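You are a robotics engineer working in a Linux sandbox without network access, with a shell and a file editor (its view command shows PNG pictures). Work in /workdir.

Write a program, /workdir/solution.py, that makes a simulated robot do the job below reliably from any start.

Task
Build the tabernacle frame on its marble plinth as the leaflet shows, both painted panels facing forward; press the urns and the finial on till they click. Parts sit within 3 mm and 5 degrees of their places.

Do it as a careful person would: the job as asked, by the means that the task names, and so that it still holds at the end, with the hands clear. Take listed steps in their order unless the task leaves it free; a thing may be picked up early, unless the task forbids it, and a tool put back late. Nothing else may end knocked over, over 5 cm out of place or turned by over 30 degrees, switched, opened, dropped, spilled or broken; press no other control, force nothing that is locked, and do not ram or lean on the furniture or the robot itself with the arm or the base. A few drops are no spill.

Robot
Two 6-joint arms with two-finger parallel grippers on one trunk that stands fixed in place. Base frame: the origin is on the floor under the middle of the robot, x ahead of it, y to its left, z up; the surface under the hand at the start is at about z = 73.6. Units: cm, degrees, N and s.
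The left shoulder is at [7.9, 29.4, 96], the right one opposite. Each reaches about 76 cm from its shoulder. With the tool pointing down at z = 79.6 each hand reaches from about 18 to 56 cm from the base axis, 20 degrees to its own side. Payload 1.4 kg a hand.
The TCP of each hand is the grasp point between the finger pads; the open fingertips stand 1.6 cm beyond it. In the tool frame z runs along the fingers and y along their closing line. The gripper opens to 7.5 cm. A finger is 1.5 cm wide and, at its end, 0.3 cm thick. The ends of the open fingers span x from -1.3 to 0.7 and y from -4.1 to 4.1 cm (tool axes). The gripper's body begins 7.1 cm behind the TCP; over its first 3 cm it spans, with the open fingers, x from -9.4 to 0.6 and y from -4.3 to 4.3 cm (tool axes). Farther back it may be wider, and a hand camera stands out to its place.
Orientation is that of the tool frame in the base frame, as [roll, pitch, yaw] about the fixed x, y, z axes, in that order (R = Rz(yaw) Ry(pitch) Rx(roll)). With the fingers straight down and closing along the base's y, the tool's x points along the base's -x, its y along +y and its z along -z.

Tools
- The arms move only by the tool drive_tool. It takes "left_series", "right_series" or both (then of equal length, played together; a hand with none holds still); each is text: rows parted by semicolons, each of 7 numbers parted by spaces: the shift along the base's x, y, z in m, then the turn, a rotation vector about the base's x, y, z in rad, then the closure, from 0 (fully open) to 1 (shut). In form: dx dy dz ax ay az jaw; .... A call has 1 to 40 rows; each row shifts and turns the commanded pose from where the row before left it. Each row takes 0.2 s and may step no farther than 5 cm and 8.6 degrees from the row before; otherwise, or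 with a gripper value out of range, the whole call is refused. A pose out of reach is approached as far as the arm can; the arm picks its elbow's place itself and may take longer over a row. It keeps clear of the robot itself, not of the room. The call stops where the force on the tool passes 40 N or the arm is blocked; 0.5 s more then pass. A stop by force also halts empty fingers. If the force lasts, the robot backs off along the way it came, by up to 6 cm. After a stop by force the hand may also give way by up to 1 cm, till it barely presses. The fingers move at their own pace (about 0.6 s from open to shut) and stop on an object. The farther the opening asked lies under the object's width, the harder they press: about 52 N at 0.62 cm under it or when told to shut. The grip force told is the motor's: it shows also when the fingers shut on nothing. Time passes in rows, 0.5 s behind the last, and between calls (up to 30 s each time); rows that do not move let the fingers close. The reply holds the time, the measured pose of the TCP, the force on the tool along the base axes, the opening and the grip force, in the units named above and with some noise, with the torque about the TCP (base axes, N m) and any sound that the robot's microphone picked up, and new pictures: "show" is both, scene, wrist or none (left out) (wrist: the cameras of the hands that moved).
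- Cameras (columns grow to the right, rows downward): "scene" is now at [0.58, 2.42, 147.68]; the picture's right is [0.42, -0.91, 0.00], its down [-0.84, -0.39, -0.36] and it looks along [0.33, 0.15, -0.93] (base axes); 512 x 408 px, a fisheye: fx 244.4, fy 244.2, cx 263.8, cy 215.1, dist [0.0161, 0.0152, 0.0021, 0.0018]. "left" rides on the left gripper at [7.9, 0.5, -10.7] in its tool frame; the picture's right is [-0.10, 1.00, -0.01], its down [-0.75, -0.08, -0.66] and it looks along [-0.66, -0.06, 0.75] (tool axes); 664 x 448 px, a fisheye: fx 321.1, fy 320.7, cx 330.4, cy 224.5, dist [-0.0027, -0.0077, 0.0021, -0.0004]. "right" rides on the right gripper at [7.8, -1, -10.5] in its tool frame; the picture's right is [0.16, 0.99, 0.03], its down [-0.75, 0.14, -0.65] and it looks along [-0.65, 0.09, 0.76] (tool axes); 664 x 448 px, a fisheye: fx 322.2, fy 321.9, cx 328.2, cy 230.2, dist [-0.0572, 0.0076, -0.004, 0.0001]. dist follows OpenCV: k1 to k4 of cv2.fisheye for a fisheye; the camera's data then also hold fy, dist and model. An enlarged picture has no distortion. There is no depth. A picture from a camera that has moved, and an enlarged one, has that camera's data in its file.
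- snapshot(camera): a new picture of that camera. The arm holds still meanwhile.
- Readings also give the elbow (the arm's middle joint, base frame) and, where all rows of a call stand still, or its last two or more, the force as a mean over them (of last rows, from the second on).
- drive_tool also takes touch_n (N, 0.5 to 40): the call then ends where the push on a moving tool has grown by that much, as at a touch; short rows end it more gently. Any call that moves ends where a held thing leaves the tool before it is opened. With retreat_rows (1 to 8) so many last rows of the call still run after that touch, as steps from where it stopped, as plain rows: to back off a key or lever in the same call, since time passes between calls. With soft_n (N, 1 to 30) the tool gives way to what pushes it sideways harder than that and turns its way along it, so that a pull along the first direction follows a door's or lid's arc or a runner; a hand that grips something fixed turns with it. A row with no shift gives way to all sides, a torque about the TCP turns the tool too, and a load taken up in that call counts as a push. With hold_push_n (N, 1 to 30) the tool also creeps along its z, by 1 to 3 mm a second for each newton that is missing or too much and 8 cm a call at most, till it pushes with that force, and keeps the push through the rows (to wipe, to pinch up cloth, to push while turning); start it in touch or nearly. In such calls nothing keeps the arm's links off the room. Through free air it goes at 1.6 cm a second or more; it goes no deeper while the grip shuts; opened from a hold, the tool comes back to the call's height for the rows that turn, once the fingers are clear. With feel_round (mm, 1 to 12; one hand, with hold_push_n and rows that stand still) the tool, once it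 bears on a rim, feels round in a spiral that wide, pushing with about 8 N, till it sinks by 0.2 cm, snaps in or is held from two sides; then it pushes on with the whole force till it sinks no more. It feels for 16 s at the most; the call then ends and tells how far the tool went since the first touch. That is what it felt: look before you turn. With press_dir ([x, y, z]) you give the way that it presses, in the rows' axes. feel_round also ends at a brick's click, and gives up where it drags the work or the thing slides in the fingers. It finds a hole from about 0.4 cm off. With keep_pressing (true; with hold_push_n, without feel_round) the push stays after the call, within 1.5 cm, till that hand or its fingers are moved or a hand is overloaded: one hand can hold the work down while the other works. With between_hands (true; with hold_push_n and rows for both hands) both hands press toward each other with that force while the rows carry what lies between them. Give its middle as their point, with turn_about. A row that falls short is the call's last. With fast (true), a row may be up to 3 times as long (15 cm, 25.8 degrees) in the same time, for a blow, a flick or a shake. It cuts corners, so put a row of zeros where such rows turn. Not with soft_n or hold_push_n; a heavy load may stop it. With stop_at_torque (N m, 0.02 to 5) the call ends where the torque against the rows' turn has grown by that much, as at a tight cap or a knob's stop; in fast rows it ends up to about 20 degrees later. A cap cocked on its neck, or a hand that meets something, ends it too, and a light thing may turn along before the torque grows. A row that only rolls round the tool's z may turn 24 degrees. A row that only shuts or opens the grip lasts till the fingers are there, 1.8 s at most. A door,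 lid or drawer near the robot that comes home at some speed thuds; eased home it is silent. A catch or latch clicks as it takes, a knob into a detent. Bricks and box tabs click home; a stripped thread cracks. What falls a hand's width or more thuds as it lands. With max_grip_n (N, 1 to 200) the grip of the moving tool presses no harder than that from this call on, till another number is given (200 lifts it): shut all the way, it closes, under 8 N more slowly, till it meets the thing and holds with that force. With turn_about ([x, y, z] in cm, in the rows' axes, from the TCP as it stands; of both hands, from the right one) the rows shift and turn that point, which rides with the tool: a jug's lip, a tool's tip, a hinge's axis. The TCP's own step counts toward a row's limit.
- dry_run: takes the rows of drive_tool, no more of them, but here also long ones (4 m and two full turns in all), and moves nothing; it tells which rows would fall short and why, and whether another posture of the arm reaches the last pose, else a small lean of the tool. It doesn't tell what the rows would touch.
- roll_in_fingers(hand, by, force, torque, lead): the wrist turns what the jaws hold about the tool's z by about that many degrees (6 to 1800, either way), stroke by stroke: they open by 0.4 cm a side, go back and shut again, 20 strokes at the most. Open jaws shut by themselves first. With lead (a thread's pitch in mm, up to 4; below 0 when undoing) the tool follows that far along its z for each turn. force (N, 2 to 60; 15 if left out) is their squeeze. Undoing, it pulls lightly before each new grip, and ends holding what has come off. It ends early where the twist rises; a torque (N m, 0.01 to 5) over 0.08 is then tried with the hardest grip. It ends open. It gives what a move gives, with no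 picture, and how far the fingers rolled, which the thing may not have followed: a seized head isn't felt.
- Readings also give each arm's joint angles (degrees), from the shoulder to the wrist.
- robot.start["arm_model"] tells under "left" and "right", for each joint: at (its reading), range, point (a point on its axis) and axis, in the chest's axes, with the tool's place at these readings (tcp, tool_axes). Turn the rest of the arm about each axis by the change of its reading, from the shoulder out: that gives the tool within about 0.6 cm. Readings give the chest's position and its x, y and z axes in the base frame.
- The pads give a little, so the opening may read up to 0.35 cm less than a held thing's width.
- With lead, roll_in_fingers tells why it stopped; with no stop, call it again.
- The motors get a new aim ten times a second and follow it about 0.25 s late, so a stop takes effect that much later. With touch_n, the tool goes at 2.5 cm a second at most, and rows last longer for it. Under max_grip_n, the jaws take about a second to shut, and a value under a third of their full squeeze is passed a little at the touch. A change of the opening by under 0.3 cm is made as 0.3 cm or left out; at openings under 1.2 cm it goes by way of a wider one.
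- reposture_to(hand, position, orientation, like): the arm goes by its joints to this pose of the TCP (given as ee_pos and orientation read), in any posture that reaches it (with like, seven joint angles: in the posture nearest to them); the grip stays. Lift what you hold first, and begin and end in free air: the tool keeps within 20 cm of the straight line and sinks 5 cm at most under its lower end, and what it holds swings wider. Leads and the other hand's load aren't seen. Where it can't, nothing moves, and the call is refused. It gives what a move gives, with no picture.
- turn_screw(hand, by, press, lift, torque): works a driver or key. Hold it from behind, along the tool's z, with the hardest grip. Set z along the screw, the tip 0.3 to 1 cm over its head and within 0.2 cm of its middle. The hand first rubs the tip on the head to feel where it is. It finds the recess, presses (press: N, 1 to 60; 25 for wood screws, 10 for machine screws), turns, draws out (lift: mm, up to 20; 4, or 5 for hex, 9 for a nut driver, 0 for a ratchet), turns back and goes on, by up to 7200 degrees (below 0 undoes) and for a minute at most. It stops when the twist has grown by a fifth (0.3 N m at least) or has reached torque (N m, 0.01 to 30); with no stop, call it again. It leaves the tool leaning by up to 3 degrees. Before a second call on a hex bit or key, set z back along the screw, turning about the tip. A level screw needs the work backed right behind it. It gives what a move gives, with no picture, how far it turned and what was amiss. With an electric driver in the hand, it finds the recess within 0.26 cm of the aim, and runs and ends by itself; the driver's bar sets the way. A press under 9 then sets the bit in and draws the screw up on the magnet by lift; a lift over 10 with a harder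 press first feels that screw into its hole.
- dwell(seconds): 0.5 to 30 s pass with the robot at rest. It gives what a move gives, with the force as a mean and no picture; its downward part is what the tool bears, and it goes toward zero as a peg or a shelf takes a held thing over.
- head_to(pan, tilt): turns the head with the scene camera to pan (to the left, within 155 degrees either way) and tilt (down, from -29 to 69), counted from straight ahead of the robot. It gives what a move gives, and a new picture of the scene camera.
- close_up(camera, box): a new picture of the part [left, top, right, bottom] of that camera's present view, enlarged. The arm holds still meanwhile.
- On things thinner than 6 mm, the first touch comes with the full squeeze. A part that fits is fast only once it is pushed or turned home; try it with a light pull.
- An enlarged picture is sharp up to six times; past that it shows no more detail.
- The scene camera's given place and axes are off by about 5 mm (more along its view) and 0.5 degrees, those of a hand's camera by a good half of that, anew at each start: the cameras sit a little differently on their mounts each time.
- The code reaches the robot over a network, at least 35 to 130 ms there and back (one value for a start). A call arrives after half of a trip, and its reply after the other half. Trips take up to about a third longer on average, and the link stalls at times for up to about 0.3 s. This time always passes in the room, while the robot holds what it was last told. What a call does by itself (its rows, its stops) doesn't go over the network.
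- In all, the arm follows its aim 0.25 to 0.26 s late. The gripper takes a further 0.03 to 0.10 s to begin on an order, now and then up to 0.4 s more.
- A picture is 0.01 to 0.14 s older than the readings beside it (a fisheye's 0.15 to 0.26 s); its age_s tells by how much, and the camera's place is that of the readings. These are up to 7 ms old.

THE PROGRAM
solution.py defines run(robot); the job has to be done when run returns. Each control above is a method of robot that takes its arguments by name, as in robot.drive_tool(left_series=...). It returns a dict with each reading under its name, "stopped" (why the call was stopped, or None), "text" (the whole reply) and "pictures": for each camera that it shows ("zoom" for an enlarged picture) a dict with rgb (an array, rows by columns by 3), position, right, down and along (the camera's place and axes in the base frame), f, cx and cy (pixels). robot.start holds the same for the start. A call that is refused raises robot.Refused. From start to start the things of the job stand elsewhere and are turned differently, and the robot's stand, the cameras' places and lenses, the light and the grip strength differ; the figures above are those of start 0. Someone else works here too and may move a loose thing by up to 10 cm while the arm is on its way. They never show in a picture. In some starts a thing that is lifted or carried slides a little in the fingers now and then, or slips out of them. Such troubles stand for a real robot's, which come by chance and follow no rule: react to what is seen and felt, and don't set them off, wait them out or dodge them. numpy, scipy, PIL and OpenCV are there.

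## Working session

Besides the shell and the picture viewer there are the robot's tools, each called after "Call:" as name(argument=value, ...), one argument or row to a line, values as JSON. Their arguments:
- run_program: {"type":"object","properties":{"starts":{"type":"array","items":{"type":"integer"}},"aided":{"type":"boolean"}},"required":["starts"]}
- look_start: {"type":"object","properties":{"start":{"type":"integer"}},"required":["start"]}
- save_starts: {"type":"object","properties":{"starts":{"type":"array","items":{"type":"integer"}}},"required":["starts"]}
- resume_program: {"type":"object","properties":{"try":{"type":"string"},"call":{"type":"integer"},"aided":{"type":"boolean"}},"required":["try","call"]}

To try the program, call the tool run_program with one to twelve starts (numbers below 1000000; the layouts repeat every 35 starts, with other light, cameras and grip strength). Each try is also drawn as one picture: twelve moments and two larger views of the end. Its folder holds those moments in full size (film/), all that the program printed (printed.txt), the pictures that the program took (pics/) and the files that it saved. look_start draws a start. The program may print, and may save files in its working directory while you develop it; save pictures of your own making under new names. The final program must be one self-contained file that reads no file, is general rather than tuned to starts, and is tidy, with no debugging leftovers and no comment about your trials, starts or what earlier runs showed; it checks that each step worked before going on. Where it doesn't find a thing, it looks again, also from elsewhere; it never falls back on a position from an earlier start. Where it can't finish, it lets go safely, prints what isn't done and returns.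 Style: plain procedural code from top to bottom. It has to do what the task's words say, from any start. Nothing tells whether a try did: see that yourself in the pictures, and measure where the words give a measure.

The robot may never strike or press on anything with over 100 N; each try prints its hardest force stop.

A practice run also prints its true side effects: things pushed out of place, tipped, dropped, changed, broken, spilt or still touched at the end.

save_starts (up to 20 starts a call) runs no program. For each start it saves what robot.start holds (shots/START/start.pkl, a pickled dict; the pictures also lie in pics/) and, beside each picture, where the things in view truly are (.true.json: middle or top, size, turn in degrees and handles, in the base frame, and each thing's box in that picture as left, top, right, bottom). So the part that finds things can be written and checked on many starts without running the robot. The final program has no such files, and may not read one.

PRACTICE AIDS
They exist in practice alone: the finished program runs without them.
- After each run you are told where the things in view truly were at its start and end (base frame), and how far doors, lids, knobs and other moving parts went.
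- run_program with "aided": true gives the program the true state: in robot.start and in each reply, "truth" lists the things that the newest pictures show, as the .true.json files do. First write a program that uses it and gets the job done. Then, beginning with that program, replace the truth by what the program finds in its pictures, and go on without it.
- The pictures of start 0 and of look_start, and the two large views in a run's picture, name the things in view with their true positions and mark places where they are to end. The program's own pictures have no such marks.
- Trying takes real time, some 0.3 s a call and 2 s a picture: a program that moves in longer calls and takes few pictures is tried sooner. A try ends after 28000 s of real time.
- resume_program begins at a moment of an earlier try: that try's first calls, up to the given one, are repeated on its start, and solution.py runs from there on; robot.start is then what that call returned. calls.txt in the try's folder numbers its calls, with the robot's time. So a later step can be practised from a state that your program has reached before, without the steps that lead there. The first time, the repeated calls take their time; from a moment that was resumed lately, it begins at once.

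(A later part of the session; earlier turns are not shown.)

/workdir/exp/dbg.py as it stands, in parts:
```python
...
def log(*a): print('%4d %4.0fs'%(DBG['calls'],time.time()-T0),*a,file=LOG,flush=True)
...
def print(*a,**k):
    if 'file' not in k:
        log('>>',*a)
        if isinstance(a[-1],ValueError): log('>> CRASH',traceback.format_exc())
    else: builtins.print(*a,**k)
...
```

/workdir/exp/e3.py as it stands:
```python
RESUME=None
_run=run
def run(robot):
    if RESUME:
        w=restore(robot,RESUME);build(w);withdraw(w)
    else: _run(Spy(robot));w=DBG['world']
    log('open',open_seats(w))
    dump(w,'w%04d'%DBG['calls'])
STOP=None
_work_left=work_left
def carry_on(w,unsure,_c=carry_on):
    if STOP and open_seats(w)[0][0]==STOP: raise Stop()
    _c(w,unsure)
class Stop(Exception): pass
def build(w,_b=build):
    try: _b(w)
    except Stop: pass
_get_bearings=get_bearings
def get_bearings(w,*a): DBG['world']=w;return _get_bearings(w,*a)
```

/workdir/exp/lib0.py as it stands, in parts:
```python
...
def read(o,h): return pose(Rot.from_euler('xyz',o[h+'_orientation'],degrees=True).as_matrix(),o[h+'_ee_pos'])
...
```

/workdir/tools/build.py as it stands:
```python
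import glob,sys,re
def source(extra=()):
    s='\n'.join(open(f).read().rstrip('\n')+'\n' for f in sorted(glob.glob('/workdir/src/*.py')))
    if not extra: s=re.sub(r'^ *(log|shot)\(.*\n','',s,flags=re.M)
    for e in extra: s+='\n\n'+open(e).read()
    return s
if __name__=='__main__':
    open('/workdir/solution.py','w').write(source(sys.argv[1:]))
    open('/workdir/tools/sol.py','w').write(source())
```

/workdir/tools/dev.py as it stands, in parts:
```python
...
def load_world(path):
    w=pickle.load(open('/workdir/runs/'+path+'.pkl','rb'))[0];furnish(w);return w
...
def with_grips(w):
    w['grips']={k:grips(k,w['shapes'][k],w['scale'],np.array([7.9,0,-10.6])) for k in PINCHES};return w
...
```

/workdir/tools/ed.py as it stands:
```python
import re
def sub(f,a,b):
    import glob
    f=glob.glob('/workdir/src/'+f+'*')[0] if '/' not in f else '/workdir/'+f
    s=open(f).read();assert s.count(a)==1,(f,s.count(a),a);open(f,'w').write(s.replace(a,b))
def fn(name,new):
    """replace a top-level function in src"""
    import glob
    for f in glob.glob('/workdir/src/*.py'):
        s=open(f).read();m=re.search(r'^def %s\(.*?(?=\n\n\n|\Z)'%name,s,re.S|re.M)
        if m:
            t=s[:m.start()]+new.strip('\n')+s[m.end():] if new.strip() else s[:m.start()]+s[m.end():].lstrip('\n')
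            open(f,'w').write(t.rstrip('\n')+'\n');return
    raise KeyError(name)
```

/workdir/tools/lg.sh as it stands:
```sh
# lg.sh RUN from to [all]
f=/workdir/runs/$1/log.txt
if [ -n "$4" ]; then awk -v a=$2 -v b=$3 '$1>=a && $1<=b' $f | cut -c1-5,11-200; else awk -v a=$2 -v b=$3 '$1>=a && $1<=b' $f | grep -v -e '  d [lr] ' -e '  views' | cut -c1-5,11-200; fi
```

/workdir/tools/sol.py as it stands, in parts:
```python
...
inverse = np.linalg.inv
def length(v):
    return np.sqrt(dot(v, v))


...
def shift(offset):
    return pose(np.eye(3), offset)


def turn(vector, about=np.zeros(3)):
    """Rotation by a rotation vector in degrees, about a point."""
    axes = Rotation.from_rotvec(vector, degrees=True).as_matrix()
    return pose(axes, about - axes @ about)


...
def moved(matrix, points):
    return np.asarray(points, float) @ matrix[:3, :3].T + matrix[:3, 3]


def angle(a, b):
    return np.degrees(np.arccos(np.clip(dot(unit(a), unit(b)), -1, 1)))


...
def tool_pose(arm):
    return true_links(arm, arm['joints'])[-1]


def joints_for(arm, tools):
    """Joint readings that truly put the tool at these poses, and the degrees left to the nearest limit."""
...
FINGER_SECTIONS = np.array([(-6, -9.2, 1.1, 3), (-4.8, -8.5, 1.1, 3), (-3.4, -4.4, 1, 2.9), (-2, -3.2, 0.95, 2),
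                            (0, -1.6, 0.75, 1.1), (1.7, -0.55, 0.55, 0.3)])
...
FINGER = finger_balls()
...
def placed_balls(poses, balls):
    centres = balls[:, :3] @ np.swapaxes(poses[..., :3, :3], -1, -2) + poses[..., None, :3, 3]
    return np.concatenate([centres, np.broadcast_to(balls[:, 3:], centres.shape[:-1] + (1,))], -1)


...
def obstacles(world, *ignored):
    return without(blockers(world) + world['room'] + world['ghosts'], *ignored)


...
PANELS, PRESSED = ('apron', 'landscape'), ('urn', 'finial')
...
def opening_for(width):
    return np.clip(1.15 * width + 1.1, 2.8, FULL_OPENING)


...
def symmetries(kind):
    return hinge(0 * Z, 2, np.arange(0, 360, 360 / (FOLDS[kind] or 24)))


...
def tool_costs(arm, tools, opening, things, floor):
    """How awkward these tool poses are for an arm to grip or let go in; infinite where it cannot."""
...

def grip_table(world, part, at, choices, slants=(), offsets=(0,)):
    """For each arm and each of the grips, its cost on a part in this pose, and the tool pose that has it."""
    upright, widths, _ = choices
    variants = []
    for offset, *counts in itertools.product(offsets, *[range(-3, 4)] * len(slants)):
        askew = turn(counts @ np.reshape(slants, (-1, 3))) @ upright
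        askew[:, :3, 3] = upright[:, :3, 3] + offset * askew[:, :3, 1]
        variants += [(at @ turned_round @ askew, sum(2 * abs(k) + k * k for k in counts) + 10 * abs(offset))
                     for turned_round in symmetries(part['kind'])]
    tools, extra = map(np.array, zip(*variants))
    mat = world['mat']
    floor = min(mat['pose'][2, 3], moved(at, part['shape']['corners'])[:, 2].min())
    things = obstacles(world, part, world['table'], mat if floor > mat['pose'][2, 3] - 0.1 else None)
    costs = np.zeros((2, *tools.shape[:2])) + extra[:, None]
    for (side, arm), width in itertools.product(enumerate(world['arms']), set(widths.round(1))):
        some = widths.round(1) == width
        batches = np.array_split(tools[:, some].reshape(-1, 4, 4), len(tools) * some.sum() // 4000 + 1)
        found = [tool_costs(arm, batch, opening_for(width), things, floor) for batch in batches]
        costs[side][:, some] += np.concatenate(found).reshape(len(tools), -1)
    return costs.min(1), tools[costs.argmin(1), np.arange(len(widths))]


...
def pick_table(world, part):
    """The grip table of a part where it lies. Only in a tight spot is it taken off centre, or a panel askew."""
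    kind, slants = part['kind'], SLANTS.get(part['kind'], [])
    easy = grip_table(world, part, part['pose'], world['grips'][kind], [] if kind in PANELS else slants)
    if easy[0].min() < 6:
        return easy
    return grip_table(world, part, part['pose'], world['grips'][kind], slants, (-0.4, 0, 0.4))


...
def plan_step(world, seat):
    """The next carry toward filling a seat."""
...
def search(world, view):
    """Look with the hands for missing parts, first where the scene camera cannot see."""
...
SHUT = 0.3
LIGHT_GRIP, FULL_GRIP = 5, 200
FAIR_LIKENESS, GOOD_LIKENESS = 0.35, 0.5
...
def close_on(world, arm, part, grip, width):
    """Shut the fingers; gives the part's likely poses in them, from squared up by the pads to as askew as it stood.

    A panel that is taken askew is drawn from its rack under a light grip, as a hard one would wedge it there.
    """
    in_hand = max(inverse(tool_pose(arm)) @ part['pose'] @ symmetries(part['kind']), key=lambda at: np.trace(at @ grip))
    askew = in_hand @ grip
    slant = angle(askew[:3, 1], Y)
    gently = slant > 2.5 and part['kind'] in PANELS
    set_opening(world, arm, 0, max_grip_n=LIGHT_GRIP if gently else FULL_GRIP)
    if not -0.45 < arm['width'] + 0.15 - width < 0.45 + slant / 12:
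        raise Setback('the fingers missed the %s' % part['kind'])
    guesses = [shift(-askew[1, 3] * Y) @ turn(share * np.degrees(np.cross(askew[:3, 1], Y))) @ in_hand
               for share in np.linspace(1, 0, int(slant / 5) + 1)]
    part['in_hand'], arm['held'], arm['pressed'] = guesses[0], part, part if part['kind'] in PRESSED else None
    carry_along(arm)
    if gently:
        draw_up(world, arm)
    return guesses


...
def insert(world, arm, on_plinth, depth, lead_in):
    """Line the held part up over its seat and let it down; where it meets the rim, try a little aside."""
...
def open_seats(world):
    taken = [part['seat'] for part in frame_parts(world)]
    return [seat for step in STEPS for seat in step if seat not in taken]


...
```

```bash
cd /workdir/tools && cat > slants2.py <<'E'
from dev import *
zs=np.arange(1.6,-4.8,-0.1)
PAD=np.vstack([np.linspace((np.interp(z,*FINGER_SECTIONS.T[[0,1]]),0,z),(np.interp(z,*FINGER_SECTIONS.T[[0,2]]),0,z),30) for z in zs])
for r in sys.argv[1:]:
  for d in sorted(glob.glob('/workdir/runs/%s_start*'%r)):
    if not os.path.exists(d+'/log.txt'): continue
    L=open(d+'/log.txt').read().split('\n')
    for i,l in enumerate(L):
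        m=re.search('== (apron|landscape) .* (left|right)',l)
        if not m: continue
        looks=[];out=[];closed=False;w0=None
        for x in L[i+1:i+60]:
            if ' look ' in x and not closed: looks.append(int(x[:4]))
            if ' F 3 [0. 0. 0.]' in x: closed=True
            if ' draw ' in x:
                v=re.findall(r'\[([^\]]*)\]',x);out.append('%.1f'%float(v[0].split()[2]));w0=w0 or x.split()[-1]
            if ' held ' in x: out.append(x.split()[4]);break
            if '>>' in x: out.append(x[-22:]);break
        try: w=load_world(d[len('/workdir/runs/'):]+'/k%04d'%looks[-1])
        except Exception as e: continue
        arm=w['arms'][m[2]=='right'];p=[p for p in w['parts'] if p['kind']==m[1]]
        if not p or not w0: continue
        p=p[0];size=p['shape']['size']
        t=inverse(p['pose'])@tool_pose(arm)@shift(0.4*Z);y=t[:3,1]
        inrack=min(length(moved(inverse(w['mat']['pose']),p['pose'][:3,3])[:2]/w['scale']-c) for c in ([0,3.03],[32.95,3.52]))<1.5
        lean,yaw=np.degrees(np.arcsin(abs(y[2]))),np.degrees(np.arcsin(abs(y[0])))
        q=moved(t,PAD);q=q[(abs(q[:,0])<size[0]/2)&(q[:,2]<size[2])]
        if not len(q): continue
        a,b=q[q[:,1].argmin()],q[q[:,1].argmax()];s=np.sign(p['pose'][0,1])
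        print(d[-11:],m[1][:4],'R' if inrack else '-','l%2.0f y%2.0f'%(lean,yaw),'own %.0f'%np.degrees(p['pose'][0,2]),'s%2.0f'%angle(t[:3,2],-Z),a[[0,2]].round(1),b[[0,2]].round(1),'mid %.2f open %.2f/%s'%(s*(a[1]+b[1])/2,b[1]-a[1]+size[1],w0),*out)
E
python slants2.py 039 040 041
```

```text
040_start20 apro R l 7 y 9 own 0 s51 [-1.7  1.9] [2.5 3.3] mid 0.05 open 1.57/0.88 0.0 0.1 0.1 0.1 0.2 0.2 0.4 0.4 0.5 0.6 0.7 5.1 m0.96
040_start38 apro R l 3 y 4 own 0 s51 [-0.7  2.3] [3.  3.4] mid -0.04 open 1.08/0.78 0.1 0.1 0.2 0.3 0.8 2.9 m0.96
040_start41 apro R l10 y 0 own -0 s10 [-0.6  1.8] [1.5 3.3] mid -0.06 open 1.02/0.72 0.1 0.1 0.1 0.2 0.2 0.2 0.2 2.0 m0.93
040_start48 apro R l 0 y 4 own 0 s50 [-1.1  2.3] [2.6 3.3] mid -0.04 open 1.03/0.78 0.1 0.3 0.6 0.7 0.8 2.5 m0.95
040_start50 apro R l 7 y 9 own -0 s31 [3.3 2.5] [5.1 3.3] mid 0.20 open 1.14/0.86 -0.0 0.0 0.1 0.1 0.1 0.1 0.1 0.2 0.2 0.2 0.5 0.8 5.8 m0.97
040_start55 apro R l 7 y 9 own 0 s51 [-1.6  1.7] [2.7 3.3] mid -0.22 open 1.61/1.1 0.1 0.1 0.1 0.1 0.4 1.5 1.6 1.7 1.7 the
040_start58 apro R l 7 y 9 own 0 s51 [-0.6  1.2] [2.6 3.3] mid -0.08 open 1.51/1.12 0.1 0.1 0.2 0.1 0.3 1.3 1.5 1.4 1.5 1.7 1.6 1.8 m0.89
041_start73 apro R l 3 y 4 own 0 s50 [-1.1  2.3] [2.7 3.4] mid -0.02 open 1.09/0.74 0.1 0.1 0.2 0.1 0.2 0.2 0.4 0.5 0.7 0.9 5.0 m0.91
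041_start76 apro R l10 y 0 own -0 s10 [-0.5  1.5] [1.9 3.3] mid 0.11 open 1.09/0.8 0.1 0.1 0.3 0.3 0.6 1.1 1.5 2.8 m0.98
041_start85 apro R l 6 y 9 own -0 s41 [-0.7  2.1] [5.1 3.3] mid -0.27 open 1.80/1.37 0.1 0.1 0.1 0.2 0.2 0.5 0.6 0.8 1.1 in
041_start85 apro R l 7 y 9 own -0 s31 [-1.2  1.2] [5.1 3.3] mid -0.36 open 2.04/1.37 0.1 0.1 0.1 0.1 0.2 0.2 0.3 0.4 0.4 0.5 1.9 1.9 2.1 2.3 2.5 the
041_start85 apro R l 3 y 4 own -0 s30 [3.  1.9] [5.1 3.4] mid -0.20 open 0.97/0.93 0.1 0.3 0.8 0.8 0.9 0.9 0.9 1.0 1.1 1.1 1.7 1.8 1.8 1.9 2.0 the
041_start85 apro R l 7 y 9 own 0 s41 [-4.3  2.3] [4.9 2.7] mid -0.37 open 2.26/1.26 0.1 0.1 0.1 0.2 0.2 0.3 0.4 0.5 0.6 0.7 1.8 in
041_start90 apro R l 7 y 9 own 0 s51 [-1.6  1.7] [2.7 3.3] mid -0.13 open 1.59/1.12 0.0 0.1 0.1 0.3 0.4 1.2 1.3 1.3 1.5 1.4 1.5 1.6 1.8 5.8 m0.92
041_start93 apro R l 7 y 9 own 0 s52 [-0.8  2.3] [2.9 3.3] mid 0.21 open 1.44/1.09 0.1 0.1 0.1 0.4 0.4 1.4 1.4 1.4 1.5 1.6 1.7 6.1 m0.84
041_start96 apro R l 3 y 5 own 0 s11 [-0.5  1.4] [2.7 3.3] mid -0.06 open 1.10/0.86 0.1 0.1 0.4 0.6 0.9 1.6 1.9 2.6 2.8 m0.94
041_start97 land R l 0 y 3 own -0 s70 [-5.  12.2] [-2.4 11.5] mid -0.04 open 1.04/0.99 0.3 0.8 1.2 1.5 2.8 m0.96
```

```bash
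cd /workdir/tools && bash lg.sh 041_start85 96 112 all | cut -c1-200; echo; bash lg.sh 041_start85 158 170 all | cut -c1-200; echo; bash lg.sh 041_start90 74 85 all | cut -c1-200; grep -n "def drive" -A16 ../exp/dbg.py
```

```text
  96        d l T 4 [ 0.16 -0.08  0.43] miss [-1.86  0.91 -4.19] 7.5 [-2.  2. -4.] [  9.  77.  38.  47.  61. 107.] 
  96      draw 5.5 [ 0.09 -0.07  0.4 ] 1.33
  97        d l T 4 [ 0.15 -0.08  0.43] miss [-2.03  1.01 -4.48] 8.2 [-6.  3. -3.] [  9.  77.  39.  47.  61. 107.] 
  97      draw 6.0 [ 0.07 -0.06  0.54] 1.33
  98        d l T 4 [ 0.15 -0.08  0.43] miss [-1.84  0.53 -3.53] 7.2 [ 5.  0. -2.] [  9.  77.  38.  47.  59. 107.] 
  98      draw 6.5 [ 0.41 -0.64  1.91] 1.0
  99        d l T 4 [ 0.15 -0.08  0.43] miss [-1.99  0.64 -3.92] 8.1 [-8.  2. -3.] [  9.  77.  37.  47.  59. 107.] 
  99      draw 7.0 [ 0.4  -0.61  1.95] 1.0
 100        d l T 4 [ 0.14 -0.08  0.44] miss [-2.12  0.75 -4.17] 8.7 [-4.  2. -3.] [  9.  76.  38.  47.  59. 107.] 
 100      draw 7.5 [ 0.42 -0.58  2.14] 1.0
 101        d l T 4 [ 0.14 -0.08  0.44] miss [-2.23  0.82 -4.4 ] 9.3 [ 5.  1. -3.] [  9.  76.  38.  47.  59. 107.] 
 101      draw 8.0 [ 0.44 -0.59  2.34] 1.0
 102        d l T 4 [ 0.13 -0.08  0.44] miss [-2.37  0.9  -4.7 ] 9.9 [ 4.  1. -3.] [  9.  76.  38.  47.  59. 107.] 
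 102      draw 8.5 [ 0.44 -0.59  2.48] 1.0
 103        d l F 8 [-2.36  0.9  -3.74] miss [-0.15  0.15 -0.94] 1.5 [-3.  1. -1.] [  9.  76.  37.  49.  60. 108.] 
 104        d l F 4 [ 0.15 -0.15  0.94] miss [-0.15  0.12 -0.87] 1.6 [ 9. -0. -3.] [  9.  76.  36.  50.  60. 108.] 
 105        d l F 5 [-0.29  0.28 -1.81] miss [ 0.02  0.   -0.22] 1.9 [ 8. -0. -0.] [  9.  75.  40.  46.  58. 108.] 
 106        d l F 4 [ 0. -0. -0.] miss [-0.  0.  0.] 0.0 [ 6. -0. -0.] [  9.  75.  40.  46.  58. 108.] 
 107        d l F 3 [0. 0. 0.] miss [-0.16  0.02 -0.28] 0.5 [ 1.  0. -1.] [  9.  75.  41.  45.  58. 108.] 
 108        d l F 3 [0. 0. 0.] miss [ 0.04  0.01 -0.01] 0.2 [ 5. -0. -1.] [  9.  75.  41.  45.  58. 108.] 
 109        d l F 12 [-0.81  1.82  4.08] miss [ 0.15 -0.22 -0.12] 0.5 [ 6. -1. -1.] [  7.  68.  46.  48.  58. 106.] 
 109  >> Setback: the left hand is held up
 110        d l F 37 [-35.37  13.42  52.28] miss [-0.17  0.03  0.4 ] 0.4 [-1. -1.  2.] [ 16. -34.  73.  52.  90.   0.] 

 158        d l T 4 [ 0.12 -0.07  0.4 ] miss [-2.41  0.57 -4.04] 7.3 [ 2.  2. -3.] [  5.  80.  25.  62.  58. 101.] 
 158      draw 7.5 [-0.31 -0.58  1.8 ] 0.74
 159        d l T 4 [ 0.11 -0.07  0.4 ] miss [-2.48  0.59 -4.32] 8.1 [-6.  0. -3.] [  5.  81.  23.  64.  58. 101.] 
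 159      draw 8.0 [-0.26 -0.63  1.92] 0.74
 160        d l T 4 [ 0.11 -0.07  0.4 ] miss [-2.59  0.62 -4.61] 8.6 [-12.   0.  -1.] [  5.  81.  23.  64.  58. 101.] 
 160      draw 8.5 [-0.26 -0.67  2.03] 0.74
 161        d l F 8 [-3.05  0.75 -3.46] miss [ 0.16 -0.15 -1.21] 1.7 [ 3. -1. -3.] [  5.  77.  31.  59.  59. 100.] 
 162        d l F 5 [-0.16  0.15  1.21] miss [ 0.12 -0.11 -1.14] 1.6 [10. -2. -5.] [  5.  77.  32.  59.  59. 100.] 
 163        d l F 6 [ 0.29 -0.27 -2.34] miss [ 0.01 -0.06 -0.14] 0.2 [-10.   1.   1.] [  5.  77.  31.  59.  59. 101.] 
 164        d l F 4 [-0.  0. -0.] miss [ 0.   -0.    0.01] 0.2 [-6.  0.  0.] [  5.  77.  31.  60.  59. 100.] 
 165        d l F 3 [0. 0. 0.] miss [0.29 0.04 0.03] 1.7 [-7.  0.  1.] [  5.  78.  30.  60.  59. 102.] 
 166        d l F 3 [0. 0. 0.] miss [ 0.07 -0.15  0.28] 0.6 [-3. -0.  0.] [  5.  78.  29.  60.  58. 102.] 
 167        d l F 12 [-0.54  1.76  4.15] miss [-0.05  0.08 -0.84] 1.4 [ 3. -0. -2.] [  3.  75.  28.  66.  58. 101.] 
 167  >> Setback: the left hand is held up
 168        d l F 36 [-35.11   9.48  51.08] miss [0.08 0.09 0.53] 0.6 [-1. -1. -1.] [ 15. -33.  72.  52.  88.   0.] 

  74        d l T 4 [ 0.19 -0.09  0.39] miss [-1.91  0.43 -2.51] 4.7 [-8.  2. -3.] [ 11.  73.  44.  41.  42. -67.] 
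  74      draw 5.0 [ 0.16 -0.51  1.33] 0.82
  75        d l T 4 [ 0.19 -0.09  0.4 ] miss [-2.07  0.52 -2.76] 5.4 [14.  0. -5.] [ 11.  73.  43.  42.  42. -67.] 
  75      draw 5.5 [ 0.19 -0.51  1.48] 0.79
  76        d l T 4 [ 0.19 -0.09  0.4 ] miss [-2.27  0.6  -3.21] 6.0 [-1.  3. -2.] [ 11.  72.  44.  41.  42. -67.] 
  76      draw 6.0 [ 0.17 -0.52  1.44] 0.79
  77        d l T 4 [ 0.18 -0.09  0.4 ] miss [-2.44  0.68 -3.57] 6.5 [-2.  3. -3.] [ 11.  72.  44.  41.  42. -67.] 
  77      draw 6.5 [ 0.19 -0.53  1.48] 0.79
  78        d l T 4 [ 0.18 -0.09  0.4 ] miss [-2.6   0.79 -3.86] 7.5 [-4.  2. -2.] [ 11.  73.  44.  42.  42. -67.] 
  78      draw 7.0 [ 0.21 -0.51  1.58] 0.76
  79        d l T 4 [ 0.18 -0.09  0.41] miss [-2.62  0.85 -4.09] 8.0 [ 1.  2. -3.] [ 11.  73.  43.  41.  42. -67.] 
  79      draw 7.5 [ 0.36 -0.54  1.77] 0.73
  80        d l T 4 [ 0.17 -0.09  0.41] miss [ 0.12  0.25 -0.56] 1.4 [-1.  0. -1.] [ 11.  70.  42.  36.  42. -66.] 
  80      draw 8.0 [ 3.17 -1.21  5.82] 0.69
  81        d l F 7 [ 0.14  0.24 -3.  ] miss [ 0.19 -0.06  0.13] 0.6 [-7.  1.  1.] [ 11.  72.  44.  31.  42. -66.] 
  82        d l F 3 [0. 0. 0.] miss [0. 0. 0.] 0.0 [-4.  1.  1.] [ 11.  72.  44.  31.  42. -66.] 
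  83    look left [ 11.  72.  44.  31.  42. -66.] m0.74 d0.56 a0.50
  84    views [array([ 0.92, 54.6 ]), array([ 0.93, 47.1 ])] [0.63 0.59 0.69 0.45 0.19 0.09] 48
  84    held apron m0.92 [ 0.67  0.1  -0.02] [-0.31 -5.18 -0.48] w 0.69
77:def drive(w,arm,readings,touching=False,**o):
78-    a0=arm['aim']
79-    try: return _drive(w,arm,readings,touching,**o)
80-    finally: log('      d',arm['name'][0],'T' if touching else 'F',len(readings),(readings[-1]-a0)[:3,3],'miss',(arm['read']-readings[-1])[:3,3],'%.1f'%length(turn_between(readings[-1],arm['read'])),arm['force'].round(),arm['joints'].round(),DBG.get('text',''))
```

```bash
cd /workdir/tools && cat > e.py <<'E'
from ed import *
fn('grip_table','''def bites(form, tools):
    """How far before and behind a panel's middle the fingers' middle passes, where the pads would meet it."""
    x, y, z, _ = np.moveaxis(placed_balls(tools, FINGER * [1, 0, 1, 0]), -1, 0)
    met = (np.abs(x) < form['size'][0] / 2 + 0.2) & (z < form['size'][2] + 0.2)
    return np.where(met, y, y[:, :1]).min(1), np.where(met, y, y[:, :1]).max(1)


def grip_table(world, part, at, choices, slants=(), offsets=(0,)):
    """For each arm and each of the grips, its cost on a part in this pose, and the tool pose that has it."""
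    upright, widths, _ = choices
    variants = []
    for offset, *counts in itertools.product(offsets, *[range(-3, 4)] * len(slants)):
        askew = turn(counts @ np.reshape(slants, (-1, 3))) @ upright
        askew[:, :3, 3] = upright[:, :3, 3]
        before, behind = bites(part['shape'], askew) if slants and part['kind'] in PANELS else (0 * widths,) * 2
        askew[:, :3, 3] += offset * askew[:, :3, 1] - np.outer(before + behind, Y / 2)
        cost = sum(2 * abs(k) + k * k for k in counts) + 10 * abs(offset) + 10 * (behind - before)
        variants += [(at @ turned_round @ askew, cost) for turned_round in symmetries(part['kind'])]
    tools, extra = map(np.array, zip(*variants))
    mat = world['mat']
    floor = min(mat['pose'][2, 3], moved(at, part['shape']['corners'])[:, 2].min())
    things = obstacles(world, part, world['table'], mat if floor > mat['pose'][2, 3] - 0.1 else None)
    costs = np.array([extra, extra])
    for (side, arm), width in itertools.product(enumerate(world['arms']), set(widths.round(1))):
        some = widths.round(1) == width
        batches = np.array_split(tools[:, some].reshape(-1, 4, 4), len(tools) * some.sum() // 4000 + 1)
        found = [tool_costs(arm, batch, opening_for(width), things, floor) for batch in batches]
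        costs[side][:, some] += np.concatenate(found).reshape(len(tools), -1)
    return costs.min(1), tools[costs.argmin(1), np.arange(len(widths))]
''')
sub('80',"""    return grip_table(world, part, part['pose'], world['grips'][kind], slants, (-0.4, 0, 0.4))""",
"""    offsets = [0] if kind == 'apron' else [-0.4, 0, 0.4]
    return grip_table(world, part, part['pose'], world['grips'][kind], slants, offsets)""")
sub('85',"LIGHT_GRIP, FULL_GRIP = 5, 200","LIGHT_GRIP, FULL_GRIP = {'apron': 2, 'landscape': 5}, 200")
sub('85',"max_grip_n=LIGHT_GRIP if gently","max_grip_n=LIGHT_GRIP[part['kind']] if gently")
E
python e.py; cat > /tmp/t.py <<'E'
import sys; sys.path.insert(0,'/workdir/tools')
from dev import *
for r in ['040_start20','040_start38','040_start41','040_start50','040_start55','040_start58','041_start73','041_start76','041_start85','041_start90','041_start93','041_start96','041_start97']:
    f=sorted(glob.glob('/workdir/runs/%s/w*.pkl'%r))
    for g in f:
        w=with_grips(load_world(g[len('/workdir/runs/'):-4]));w['failures']=[]
        if len(w['arms'][1]['sightings'])>3: break
    t0=time.time()
    try: m=plan_step(w,open_seats(w)[0])
    except Setback as e: print(r,e);continue
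    p=m['part'];t=inverse(p['pose'])@m['tool'];y=t[:3,1]
    print(r,g[-9:],p['kind'],m['arm']['name'],'cost %.0f'%m['cost'],'lean %.0f yaw %.0f'%(np.degrees(np.arcsin(abs(y[2]))),np.degrees(np.arcsin(abs(y[0])))),t[:3,3].round(2),'slope %.0f'%angle(t[:3,2],-Z),np.ravel(bites(p['shape'],t[None])),joints_for(m['arm'],m['tool'])[0].round(),'%.0fs'%(time.time()-t0))
E
OMP_NUM_THREADS=1 python /tmp/t.py
```

```text
040_start20 w0052.pkl apron left cost 44 lean 7 yaw 9 [0.96 0.12 3.15] slope 51 [-0.18  0.18] [  9.  76.  39.  45.  43. -67.] 1s
040_start38 w0039.pkl apron left cost 30 lean 3 yaw 0 [4.46 0.04 3.36] slope 40 [-0.05  0.05] [ 11.  82.  32.  51.  51. 110.] 1s
040_start41 w0051.pkl apron left cost 30 lean 10 yaw 0 [0.   0.17 3.65] slope 10 [-0.11  0.11] [ 13.  70.  39.  59.  93. 103.] 0s
040_start50 w0040.pkl apron left cost 40 lean 7 yaw 9 [0.62 0.08 3.46] slope 31 [-0.23  0.23] [  8.  75.  40.  47.  61. 107.] 1s
040_start55 w0053.pkl apron left cost 43 lean 7 yaw 9 [0.96 0.12 3.15] slope 51 [-0.18  0.18] [  9.  75.  41.  44.  43. -67.] 1s
040_start58 w0053.pkl apron left cost 41 lean 7 yaw 4 [4.43 0.09 3.34] slope 41 [-0.13  0.13] [  2.  82.  32.  47.  50. 108.] 1s
041_start73 w0039.pkl apron left cost 30 lean 4 yaw 0 [4.45 0.04 3.36] slope 40 [-0.05  0.05] [ 11.  81.  34.  50.  51. 109.] 0s
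041_start76 w0052.pkl apron left cost 29 lean 10 yaw 0 [0.   0.17 3.65] slope 10 [-0.11  0.11] [ 13.  69.  41.  58.  93. 103.] 0s
041_start85 w0040.pkl apron left cost 41 lean 10 yaw 4 [0.62 0.13 3.47] slope 32 [-0.18  0.18] [  8.  76.  39.  47.  61. 102.] 1s
041_start90 w0050.pkl apron left cost 44 lean 7 yaw 9 [0.96 0.12 3.15] slope 51 [-0.18  0.18] [  9.  75.  40.  45.  43. -67.] 1s
041_start93 w0052.pkl apron left cost 41 lean 7 yaw 4 [4.43 0.09 3.34] slope 41 [-0.13  0.13] [  2.  82.  32.  46.  50. 108.] 1s
041_start96 w0053.pkl apron left cost 18 lean 3 yaw 0 [0.12 0.04 3.06] slope 11 [-0.06  0.06] [ 4. 73. 36. 70. 81. 87.] 0s
041_start97 w0053.pkl apron left cost 9 lean 0 yaw 0 [0.12 0.   3.05] slope 10 [0. 0.] [ 8. 67. 48. 59. 76. 98.] 0s
```

```bash
cd /workdir && sed -i "s/^STOP=None/STOP='pedestal'/" exp/e3.py && python tools/build.py exp/dbg.py exp/e3.py && grep -n "^STOP" solution.py
```

```text
2443:STOP='pedestal'
```

Call:
run_program(
  starts=[85,120,90,55,93,58,73,41],
)

```text
start 85: the program ran to its end; ended at 246 s after 115 calls; force stops 0; side effects: none; picture: runs/042_start85/film.png
truly, at the start (base frame, cm): marble plinth middle [43.2, 15.2, 76.3], turned -31.0 degrees; blue pedestal middle [39.8, -12.2, 77.1], turned -176.0 degrees; column base middle [60.6, -3.2, 75.9], turned -53.0 degrees; red column middle [56.3, -14.4, 80.3], turned 113.0 degrees; column capital middle [62.2, -31.2, 75.5], turned -178.0 degrees; blue pedestal middle [48.6, 1.9, 77.1], turned -66.0 degrees; column base middle [41.3, -0.7, 75.9], turned -46.0 degrees; red column middle [54.3, -23.1, 80.3], turned 119.0 degrees; column capital middle [34.8, -34.0, 75.5], turned 138.0 degrees; blue apron panel middle [63.3, 9.6, 76.4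], turned 90.0 degrees; gilt sill middle [58.6, 34.8, 75.3], turned 108.0 degrees; landscape panel middle [63.0, -22.6, 80.9], turned 156.0 degrees; blue frieze middle [49.2, 34.7, 76.7], turned 100.0 degrees; gilt cornice middle [38.4, 46.9, 75.6], turned -73.0 degrees; gilt pediment middle [70.6, 38.1, 76.9], turned -151.0 degrees; gilt urn middle [35.8, -17.2, 75.9], turned -13.0 degrees
truly, at the end (base frame, cm): marble plinth middle [43.2, 15.2, 76.3], turned -31.0 degrees; blue pedestal middle [39.8, -12.2, 77.1], turned -176.0 degrees; column base middle [60.6, -3.2, 75.9], turned -53.0 degrees; red column middle [56.3, -14.4, 80.3], turned 113.0 degrees; column capital middle [62.2, -31.2, 75.5], turned -178.0 degrees; blue pedestal middle [48.6, 1.9, 77.1], turned -66.0 degrees; column base middle [41.3, -0.7, 75.9], turned -46.0 degrees; red column middle [54.3, -23.1, 80.3], turned 119.0 degrees; column capital middle [34.8, -34.0, 75.5], turned 138.0 degrees; blue apron panel middle [43.2, 15.1, 77.7], turned -31.0 degrees; gilt sill middle [58.6, 34.8, 75.3], turned 108.0 degrees; landscape panel middle [63.0, -22.6, 80.9], turned 156.0 degrees; blue frieze middle [49.2, 34.7, 76.7], turned 100.0 degrees; gilt cornice middle [38.4, 46.9, 75.6], turned -73.0 degrees; gilt pediment middle [70.6, 38.1, 76.9], turned -151.0 degrees; gilt urn middle [35.8, -17.2, 75.9], turned -13.0 degrees

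start 120: the program ran to its end; ended at 368 s after 172 calls; force stops 0; side effects: none; picture: runs/042_start120/film.png
truly, at the start (base frame, cm): marble plinth middle [43.2, 15.2, 76.3], turned -31.0 degrees; blue pedestal middle [39.8, -12.2, 77.1], turned -176.0 degrees; column base middle [60.6, -3.2, 75.9], turned -53.0 degrees; red column middle [56.3, -14.4, 80.3], turned 113.0 degrees; column capital middle [62.2, -31.2, 75.5], turned -178.0 degrees; blue pedestal middle [48.6, 1.9, 77.1], turned -66.0 degrees; column base middle [41.3, -0.7, 75.9], turned -46.0 degrees; red column middle [54.3, -23.1, 80.3], turned 119.0 degrees; column capital middle [34.8, -34.0, 75.5], turned 138.0 degrees; blue apron panel middle [63.3, 9.6, 76.4], turned 90.0 degrees; gilt sill middle [58.6, 34.8, 75.3], turned 108.0 degrees; landscape panel middle [63.0, -22.6, 80.9], turned 156.0 degrees; blue frieze middle [49.2, 34.7, 76.7], turned 100.0 degrees; gilt cornice middle [38.4, 46.9, 75.6], turned -73.0 degrees; gilt pediment middle [70.6, 38.1, 76.9], turned -151.0 degrees; gilt urn middle [35.8, -17.2, 75.9], turned -13.0 degrees
truly, at the end (base frame, cm): marble plinth middle [43.2, 15.2, 76.3], turned -31.0 degrees; blue pedestal middle [39.8, -12.2, 77.1], turned -176.0 degrees; column base middle [60.6, -3.2, 75.9], turned -53.0 degrees; red column middle [56.3, -14.4, 80.3], turned 113.0 degrees; column capital middle [62.2, -31.2, 75.5], turned -178.0 degrees; blue pedestal middle [48.6, 1.9, 77.1], turned -66.0 degrees; column base middle [41.3, -0.7, 75.9], turned -46.0 degrees; red column middle [54.3, -23.1, 80.3], turned 119.0 degrees; column capital middle [34.8, -34.0, 75.5], turned 138.0 degrees; blue apron panel middle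 [43.1, 15.2, 77.7], turned -31.0 degrees; gilt sill middle [58.6, 34.8, 75.3], turned 108.0 degrees; landscape panel middle [63.0, -22.6, 80.9], turned 156.0 degrees; blue frieze middle [49.2, 34.7, 76.7], turned 100.0 degrees; gilt cornice middle [38.4, 46.9, 75.6], turned -73.0 degrees; gilt pediment middle [70.6, 38.1, 76.9], turned -151.0 degrees; gilt urn middle [35.8, -17.2, 75.9], turned -13.0 degrees

start 90: the program ran to its end; ended at 295 s after 132 calls; force stops 0; side effects: none; picture: runs/042_start90/film.png
truly, at the start (base frame, cm): marble plinth middle [45.4, 15.0, 75.6], turned -2.0 degrees; blue pedestal middle [55.6, -33.3, 76.5], turned 71.0 degrees; column base middle [32.5, 1.7, 75.0], turned -11.0 degrees; red column middle [52.3, -13.5, 79.6], turned -124.0 degrees; blue pedestal middle [44.5, -33.0, 76.5], turned 21.0 degrees; column base middle [32.7, -35.0, 75.3], turned 15.0 degrees; red column middle [52.1, -19.7, 79.6], turned 139.0 degrees; column capital middle [37.4, -11.7, 74.9], turned 93.0 degrees; blue apron panel middle [61.7, 10.4, 75.8], turned 87.0 degrees; gilt sill middle [36.9, 41.1, 74.7], turned -104.0 degrees; landscape panel middle [61.8, -20.2, 80.2], turned -144.0 degrees; blue frieze middle [50.8, 36.4, 76.0], turned 81.0 degrees; gilt cornice middle [59.8, 42.7, 75.0], turned -89.0 degrees; gilt urn middle [28.4, -21.4, 74.4], turned 158.0 degrees; gilt urn middle [57.9, -9.1, 75.2], turned -24.0 degrees; red finial middle [60.1, 2.8, 75.1], turned 108.0 degrees
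truly, at the end (base frame, cm): marble plinth middle [45.4, 15.0, 75.6], turned -2.0 degrees; blue pedestal middle [55.6, -33.3, 76.5], turned 71.0 degrees; column base middle [32.5, 1.7, 75.0], turned -11.0 degrees; red column middle [52.3, -13.5, 79.6], turned -124.0 degrees; column capital middle [69.2, -20.0, 74.9], turned -54.0 degrees; blue pedestal middle [44.5, -33.0, 76.5], turned 21.0 degrees; column base middle [32.7, -35.0, 75.3], turned 15.0 degrees; red column middle [52.1, -19.7, 79.6], turned 139.0 degrees; column capital middle [37.4, -11.7, 74.9], turned 93.0 degrees; blue apron panel middle [45.4, 15.0, 77.1], turned -3.0 degrees; gilt sill middle [36.9, 41.1, 74.7], turned -104.0 degrees; landscape panel middle [61.8, -20.2, 80.2], turned -144.0 degrees; blue frieze middle [50.8, 36.4, 76.0], turned 81.0 degrees; gilt cornice middle [59.8, 42.7, 75.0], turned -89.0 degrees; gilt pediment middle [71.1, 37.0, 76.2], turned -6.0 degrees; gilt urn middle [28.4, -21.4, 74.4], turned 158.0 degrees

start 55: the program ran to its end; ended at 279 s after 118 calls; force stops 0; side effects: none; picture: runs/042_start55/film.png
truly, at the start (base frame, cm): marble plinth middle [45.4, 15.0, 75.6], turned -2.0 degrees; blue pedestal middle [55.6, -33.3, 76.5], turned 71.0 degrees; column base middle [32.5, 1.7, 75.0], turned -11.0 degrees; red column middle [52.3, -13.5, 79.6], turned -124.0 degrees; blue pedestal middle [44.5, -33.0, 76.5], turned 21.0 degrees; column base middle [32.7, -35.0, 75.3], turned 15.0 degrees; red column middle [52.1, -19.7, 79.6], turned 139.0 degrees; column capital middle [37.4, -11.7, 74.9], turned 93.0 degrees; blue apron panel middle [61.7, 10.4, 75.8], turned 87.0 degrees; gilt sill middle [36.9, 41.1,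 74.7], turned -104.0 degrees; landscape panel middle [61.8, -20.2, 80.2], turned -144.0 degrees; blue frieze middle [50.8, 36.4, 76.0], turned 81.0 degrees; gilt cornice middle [59.8, 42.7, 75.0], turned -89.0 degrees; gilt pediment middle [71.1, 37.0, 76.2], turned -6.0 degrees; gilt urn middle [28.4, -21.4, 74.4], turned 158.0 degrees; gilt urn middle [57.9, -9.1, 75.2], turned -24.0 degrees
truly, at the end (base frame, cm): marble plinth middle [45.4, 15.0, 75.6], turned -2.0 degrees; blue pedestal middle [55.6, -33.3, 76.5], turned 71.0 degrees; column base middle [32.5, 1.7, 75.0], turned -11.0 degrees; red column middle [52.3, -13.5, 79.6], turned -124.0 degrees; column capital middle [69.2, -20.0, 74.9], turned -54.0 degrees; blue pedestal middle [44.5, -33.0, 76.5], turned 21.0 degrees; column base middle [32.7, -35.0, 75.3], turned 15.0 degrees; red column middle [52.1, -19.7, 79.6], turned 139.0 degrees; column capital middle [37.4, -11.7, 74.9], turned 93.0 degrees; blue apron panel middle [45.5, 15.0, 77.1], turned -2.0 degrees; gilt sill middle [36.9, 41.1, 74.7], turned -104.0 degrees; landscape panel middle [61.8, -20.2, 80.2], turned -144.0 degrees; blue frieze middle [50.8, 36.4, 76.0], turned 81.0 degrees; gilt cornice middle [59.8, 42.7, 75.0], turned -89.0 degrees; gilt pediment middle [71.1, 37.0, 76.2], turned -6.0 degrees; gilt urn middle [28.4, -21.4, 74.4], turned 158.0 degrees

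start 93: the program ran to its end; ended at 275 s after 123 calls; force stops 0; side effects: none; picture: runs/042_start93/film.png
truly, at the start (base frame, cm): marble plinth middle [54.4, 8.0, 76.2], turned -89.0 degrees; blue pedestal middle [50.8, -39.3, 77.1], turned 105.0 degrees; column base middle [43.6, -39.8, 75.9], turned 180.0 degrees; red column middle [58.5, -18.7, 80.3], turned -100.0 degrees; column capital middle [70.2, -34.9, 75.5], turned -133.0 degrees; column base middle [46.1, -1.2, 75.9], turned 169.0 degrees; red column middle [59.7, -26.0, 80.3], turned -95.0 degrees; column capital middle [39.6, 1.6, 75.5], turned 146.0 degrees; blue apron panel middle [66.0, 8.6, 76.4], turned 95.0 degrees; gilt sill middle [57.4, 34.9, 75.3], turned 80.0 degrees; landscape panel middle [69.4, -22.5, 80.9], turned -49.0 degrees; blue frieze middle [47.5, 33.2, 76.6], turned -106.0 degrees; gilt cornice middle [39.5, 34.1, 75.6], turned 85.0 degrees; gilt pediment middle [43.4, 13.4, 76.8], turned 153.0 degrees; gilt urn middle [66.2, -1.9, 75.8], turned -139.0 degrees; gilt urn middle [47.2, -11.1, 75.8], turned -8.0 degrees
truly, at the end (base frame, cm): marble plinth middle [54.4, 8.0, 76.2], turned -89.0 degrees; blue pedestal middle [50.8, -39.3, 77.1], turned 105.0 degrees; column base middle [43.6, -39.8, 75.9], turned 180.0 degrees; red column middle [58.5, -18.7, 80.3], turned -100.0 degrees; column capital middle [70.2, -34.9, 75.5], turned -133.0 degrees; column base middle [46.1, -1.2, 75.9], turned 169.0 degrees; red column middle [59.7, -26.0, 80.3], turned -95.0 degrees; column capital middle [39.6, 1.6, 75.5], turned 146.0 degrees; blue apron panel middle [54.4, 8.0, 77.7], turned -89.0 degrees; gilt sill middle [57.4, 34.9,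 75.3], turned 80.0 degrees; landscape panel middle [69.4, -22.5, 80.9], turned -49.0 degrees; blue frieze middle [47.5, 33.2, 76.6], turned -106.0 degrees; gilt cornice middle [39.5, 34.1, 75.6], turned 85.0 degrees; gilt pediment middle [43.4, 13.4, 76.8], turned 153.0 degrees; gilt urn middle [66.2, -1.9, 75.8], turned -139.0 degrees; gilt urn middle [47.2, -11.1, 75.8], turned -8.0 degrees

start 58: the program ran to its end; ended at 303 s after 138 calls; force stops 0; side effects: none; picture: runs/042_start58/film.png
truly, at the start (base frame, cm): marble plinth middle [54.4, 8.0, 76.2], turned -89.0 degrees; blue pedestal middle [50.8, -39.3, 77.1], turned 105.0 degrees; column base middle [43.6, -39.8, 75.9], turned 180.0 degrees; red column middle [58.5, -18.7, 80.3], turned -100.0 degrees; column capital middle [70.2, -34.9, 75.5], turned -133.0 degrees; column base middle [46.1, -1.2, 75.9], turned 169.0 degrees; red column middle [59.7, -26.0, 80.3], turned -95.0 degrees; column capital middle [39.6, 1.6, 75.5], turned 146.0 degrees; blue apron panel middle [66.0, 8.6, 76.4], turned 95.0 degrees; gilt sill middle [57.4, 34.9, 75.3], turned 80.0 degrees; landscape panel middle [69.4, -22.5, 80.9], turned -49.0 degrees; blue frieze middle [47.5, 33.2, 76.6], turned -106.0 degrees; gilt cornice middle [39.5, 34.1, 75.6], turned 85.0 degrees; gilt pediment middle [43.4, 13.4, 76.8], turned 153.0 degrees; gilt urn middle [66.2, -1.9, 75.8], turned -139.0 degrees; gilt urn middle [47.2, -11.1, 75.8], turned -8.0 degrees
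truly, at the end (base frame, cm): marble plinth middle [54.4, 8.0, 76.2], turned -89.0 degrees; blue pedestal middle [50.8, -39.3, 77.1], turned 105.0 degrees; column base middle [43.6, -39.8, 75.9], turned 180.0 degrees; red column middle [58.5, -18.7, 80.3], turned -100.0 degrees; column capital middle [70.2, -34.9, 75.5], turned -133.0 degrees; column base middle [46.1, -1.2, 75.9], turned 169.0 degrees; red column middle [59.7, -26.0, 80.3], turned -95.0 degrees; column capital middle [39.6, 1.6, 75.5], turned 146.0 degrees; blue apron panel middle [54.4, 7.9, 77.7], turned -89.0 degrees; gilt sill middle [57.4, 34.9, 75.3], turned 80.0 degrees; landscape panel middle [69.4, -22.5, 80.9], turned -49.0 degrees; blue frieze middle [47.5, 33.2, 76.6], turned -106.0 degrees; gilt cornice middle [39.5, 34.1, 75.6], turned 85.0 degrees; gilt pediment middle [43.4, 13.4, 76.8], turned 153.0 degrees; gilt urn middle [66.2, -1.9, 75.8], turned -139.0 degrees; gilt urn middle [47.2, -11.1, 75.8], turned -8.0 degrees

start 73: the program ran to its end; ended at 249 s after 102 calls; force stops 0; side effects: none; picture: runs/042_start73/film.png
truly, at the start (base frame, cm): marble plinth middle [48.9, -3.2, 76.4], turned 67.0 degrees; blue pedestal middle [34.5, -9.4, 77.3], turned 120.0 degrees; column base middle [60.6, -15.7, 76.1], turned -152.0 degrees; red column middle [53.9, -25.8, 80.5], turned 53.0 degrees; column capital middle [51.2, -19.7, 75.7], turned 94.0 degrees; blue pedestal middle [34.2, -21.1, 77.3], turned -168.0 degrees; column base middle [38.7, -21.7, 76.1], turned -82.0 degrees; red column middle [57.6, -30.9, 80.5], turned 50.0 degrees; column capital middle [36.6, -35.0, 75.7], turned 173.0 degrees; blue apron panel middle [61.4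, 0.9, 76.6], turned 93.0 degrees; gilt sill middle [36.9, 34.2, 75.5], turned 98.0 degrees; landscape panel middle [63.0, -29.7, 81.2], turned 136.0 degrees; blue frieze middle [44.6, 28.3, 76.9], turned 105.0 degrees; gilt cornice middle [51.6, 28.4, 75.7], turned -72.0 degrees; gilt pediment middle [63.6, 27.4, 77.0], turned 67.0 degrees; gilt urn middle [36.1, -1.9, 76.0], turned -79.0 degrees
truly, at the end (base frame, cm): marble plinth middle [48.9, -3.2, 76.4], turned 67.0 degrees; blue pedestal middle [34.5, -9.4, 77.3], turned 120.0 degrees; column base middle [60.6, -15.7, 76.1], turned -152.0 degrees; red column middle [53.9, -25.8, 80.5], turned 53.0 degrees; column capital middle [51.2, -19.7, 75.7], turned 94.0 degrees; blue pedestal middle [34.2, -21.1, 77.3], turned -168.0 degrees; column base middle [38.7, -21.7, 76.1], turned -82.0 degrees; red column middle [57.6, -30.9, 80.5], turned 50.0 degrees; column capital middle [36.6, -35.0, 75.7], turned 173.0 degrees; blue apron panel middle [48.9, -3.1, 77.9], turned -113.0 degrees; gilt sill middle [36.9, 34.2, 75.5], turned 98.0 degrees; landscape panel middle [63.0, -29.7, 81.2], turned 136.0 degrees; blue frieze middle [44.6, 28.3, 76.9], turned 105.0 degrees; gilt cornice middle [51.6, 28.4, 75.7], turned -72.0 degrees; gilt pediment middle [63.6, 27.4, 77.0], turned 67.0 degrees; gilt urn middle [36.1, -1.9, 76.0], turned -79.0 degrees

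start 41: the program ran to its end; ended at 220 s after 94 calls; force stops 0; side effects: none; picture: runs/042_start41/film.png
truly, at the start (base frame, cm): marble plinth middle [44.6, 10.3, 76.7], turned 132.0 degrees; blue pedestal middle [57.0, 2.3, 77.5], turned -100.0 degrees; column base middle [44.4, -24.7, 76.3], turned 178.0 degrees; red column middle [53.5, -12.4, 80.7], turned 75.0 degrees; column capital middle [35.3, -6.1, 75.9], turned -16.0 degrees; blue pedestal middle [61.4, -6.8, 77.5], turned 21.0 degrees; column base middle [39.6, -34.6, 76.3], turned 3.0 degrees; red column middle [54.2, -21.7, 80.7], turned -101.0 degrees; column capital middle [37.6, -10.2, 75.9], turned -63.0 degrees; blue apron panel middle [61.8, 14.3, 76.8], turned 91.0 degrees; gilt sill middle [36.8, 40.9, 75.7], turned 95.0 degrees; landscape panel middle [65.0, -15.1, 81.4], turned 27.0 degrees; blue frieze middle [45.4, 40.8, 77.1], turned 90.0 degrees; gilt cornice middle [54.6, 42.0, 76.0], turned 89.0 degrees; gilt pediment middle [63.7, 52.7, 77.3], turned -93.0 degrees; gilt urn middle [34.2, -1.2, 76.3], turned -78.0 degrees
truly, at the end (base frame, cm): marble plinth middle [44.6, 10.3, 76.7], turned 132.0 degrees; blue pedestal middle [57.0, 2.3, 77.5], turned -100.0 degrees; column base middle [44.4, -24.7, 76.3], turned 178.0 degrees; red column middle [53.5, -12.4, 80.7], turned 75.0 degrees; column capital middle [35.3, -6.1, 75.9], turned -16.0 degrees; blue pedestal middle [61.4, -6.8, 77.5], turned 21.0 degrees; column base middle [39.6, -34.6, 76.3], turned 3.0 degrees; red column middle [54.2, -21.7, 80.7], turned -101.0 degrees; column capital middle [37.6, -10.2, 75.9], turned -63.0 degrees; blue apron panel middle [44.6, 10.3,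 78.2], turned -48.0 degrees; gilt sill middle [36.8, 40.9, 75.7], turned 95.0 degrees; landscape panel middle [65.0, -15.1, 81.4], turned 27.0 degrees; blue frieze middle [45.4, 40.8, 77.1], turned 90.0 degrees; gilt cornice middle [54.6, 42.0, 76.0], turned 89.0 degrees; gilt pediment middle [63.7, 52.7, 77.3], turned -93.0 degrees; gilt urn middle [34.2, -1.2, 76.3], turned -78.0 degrees
```

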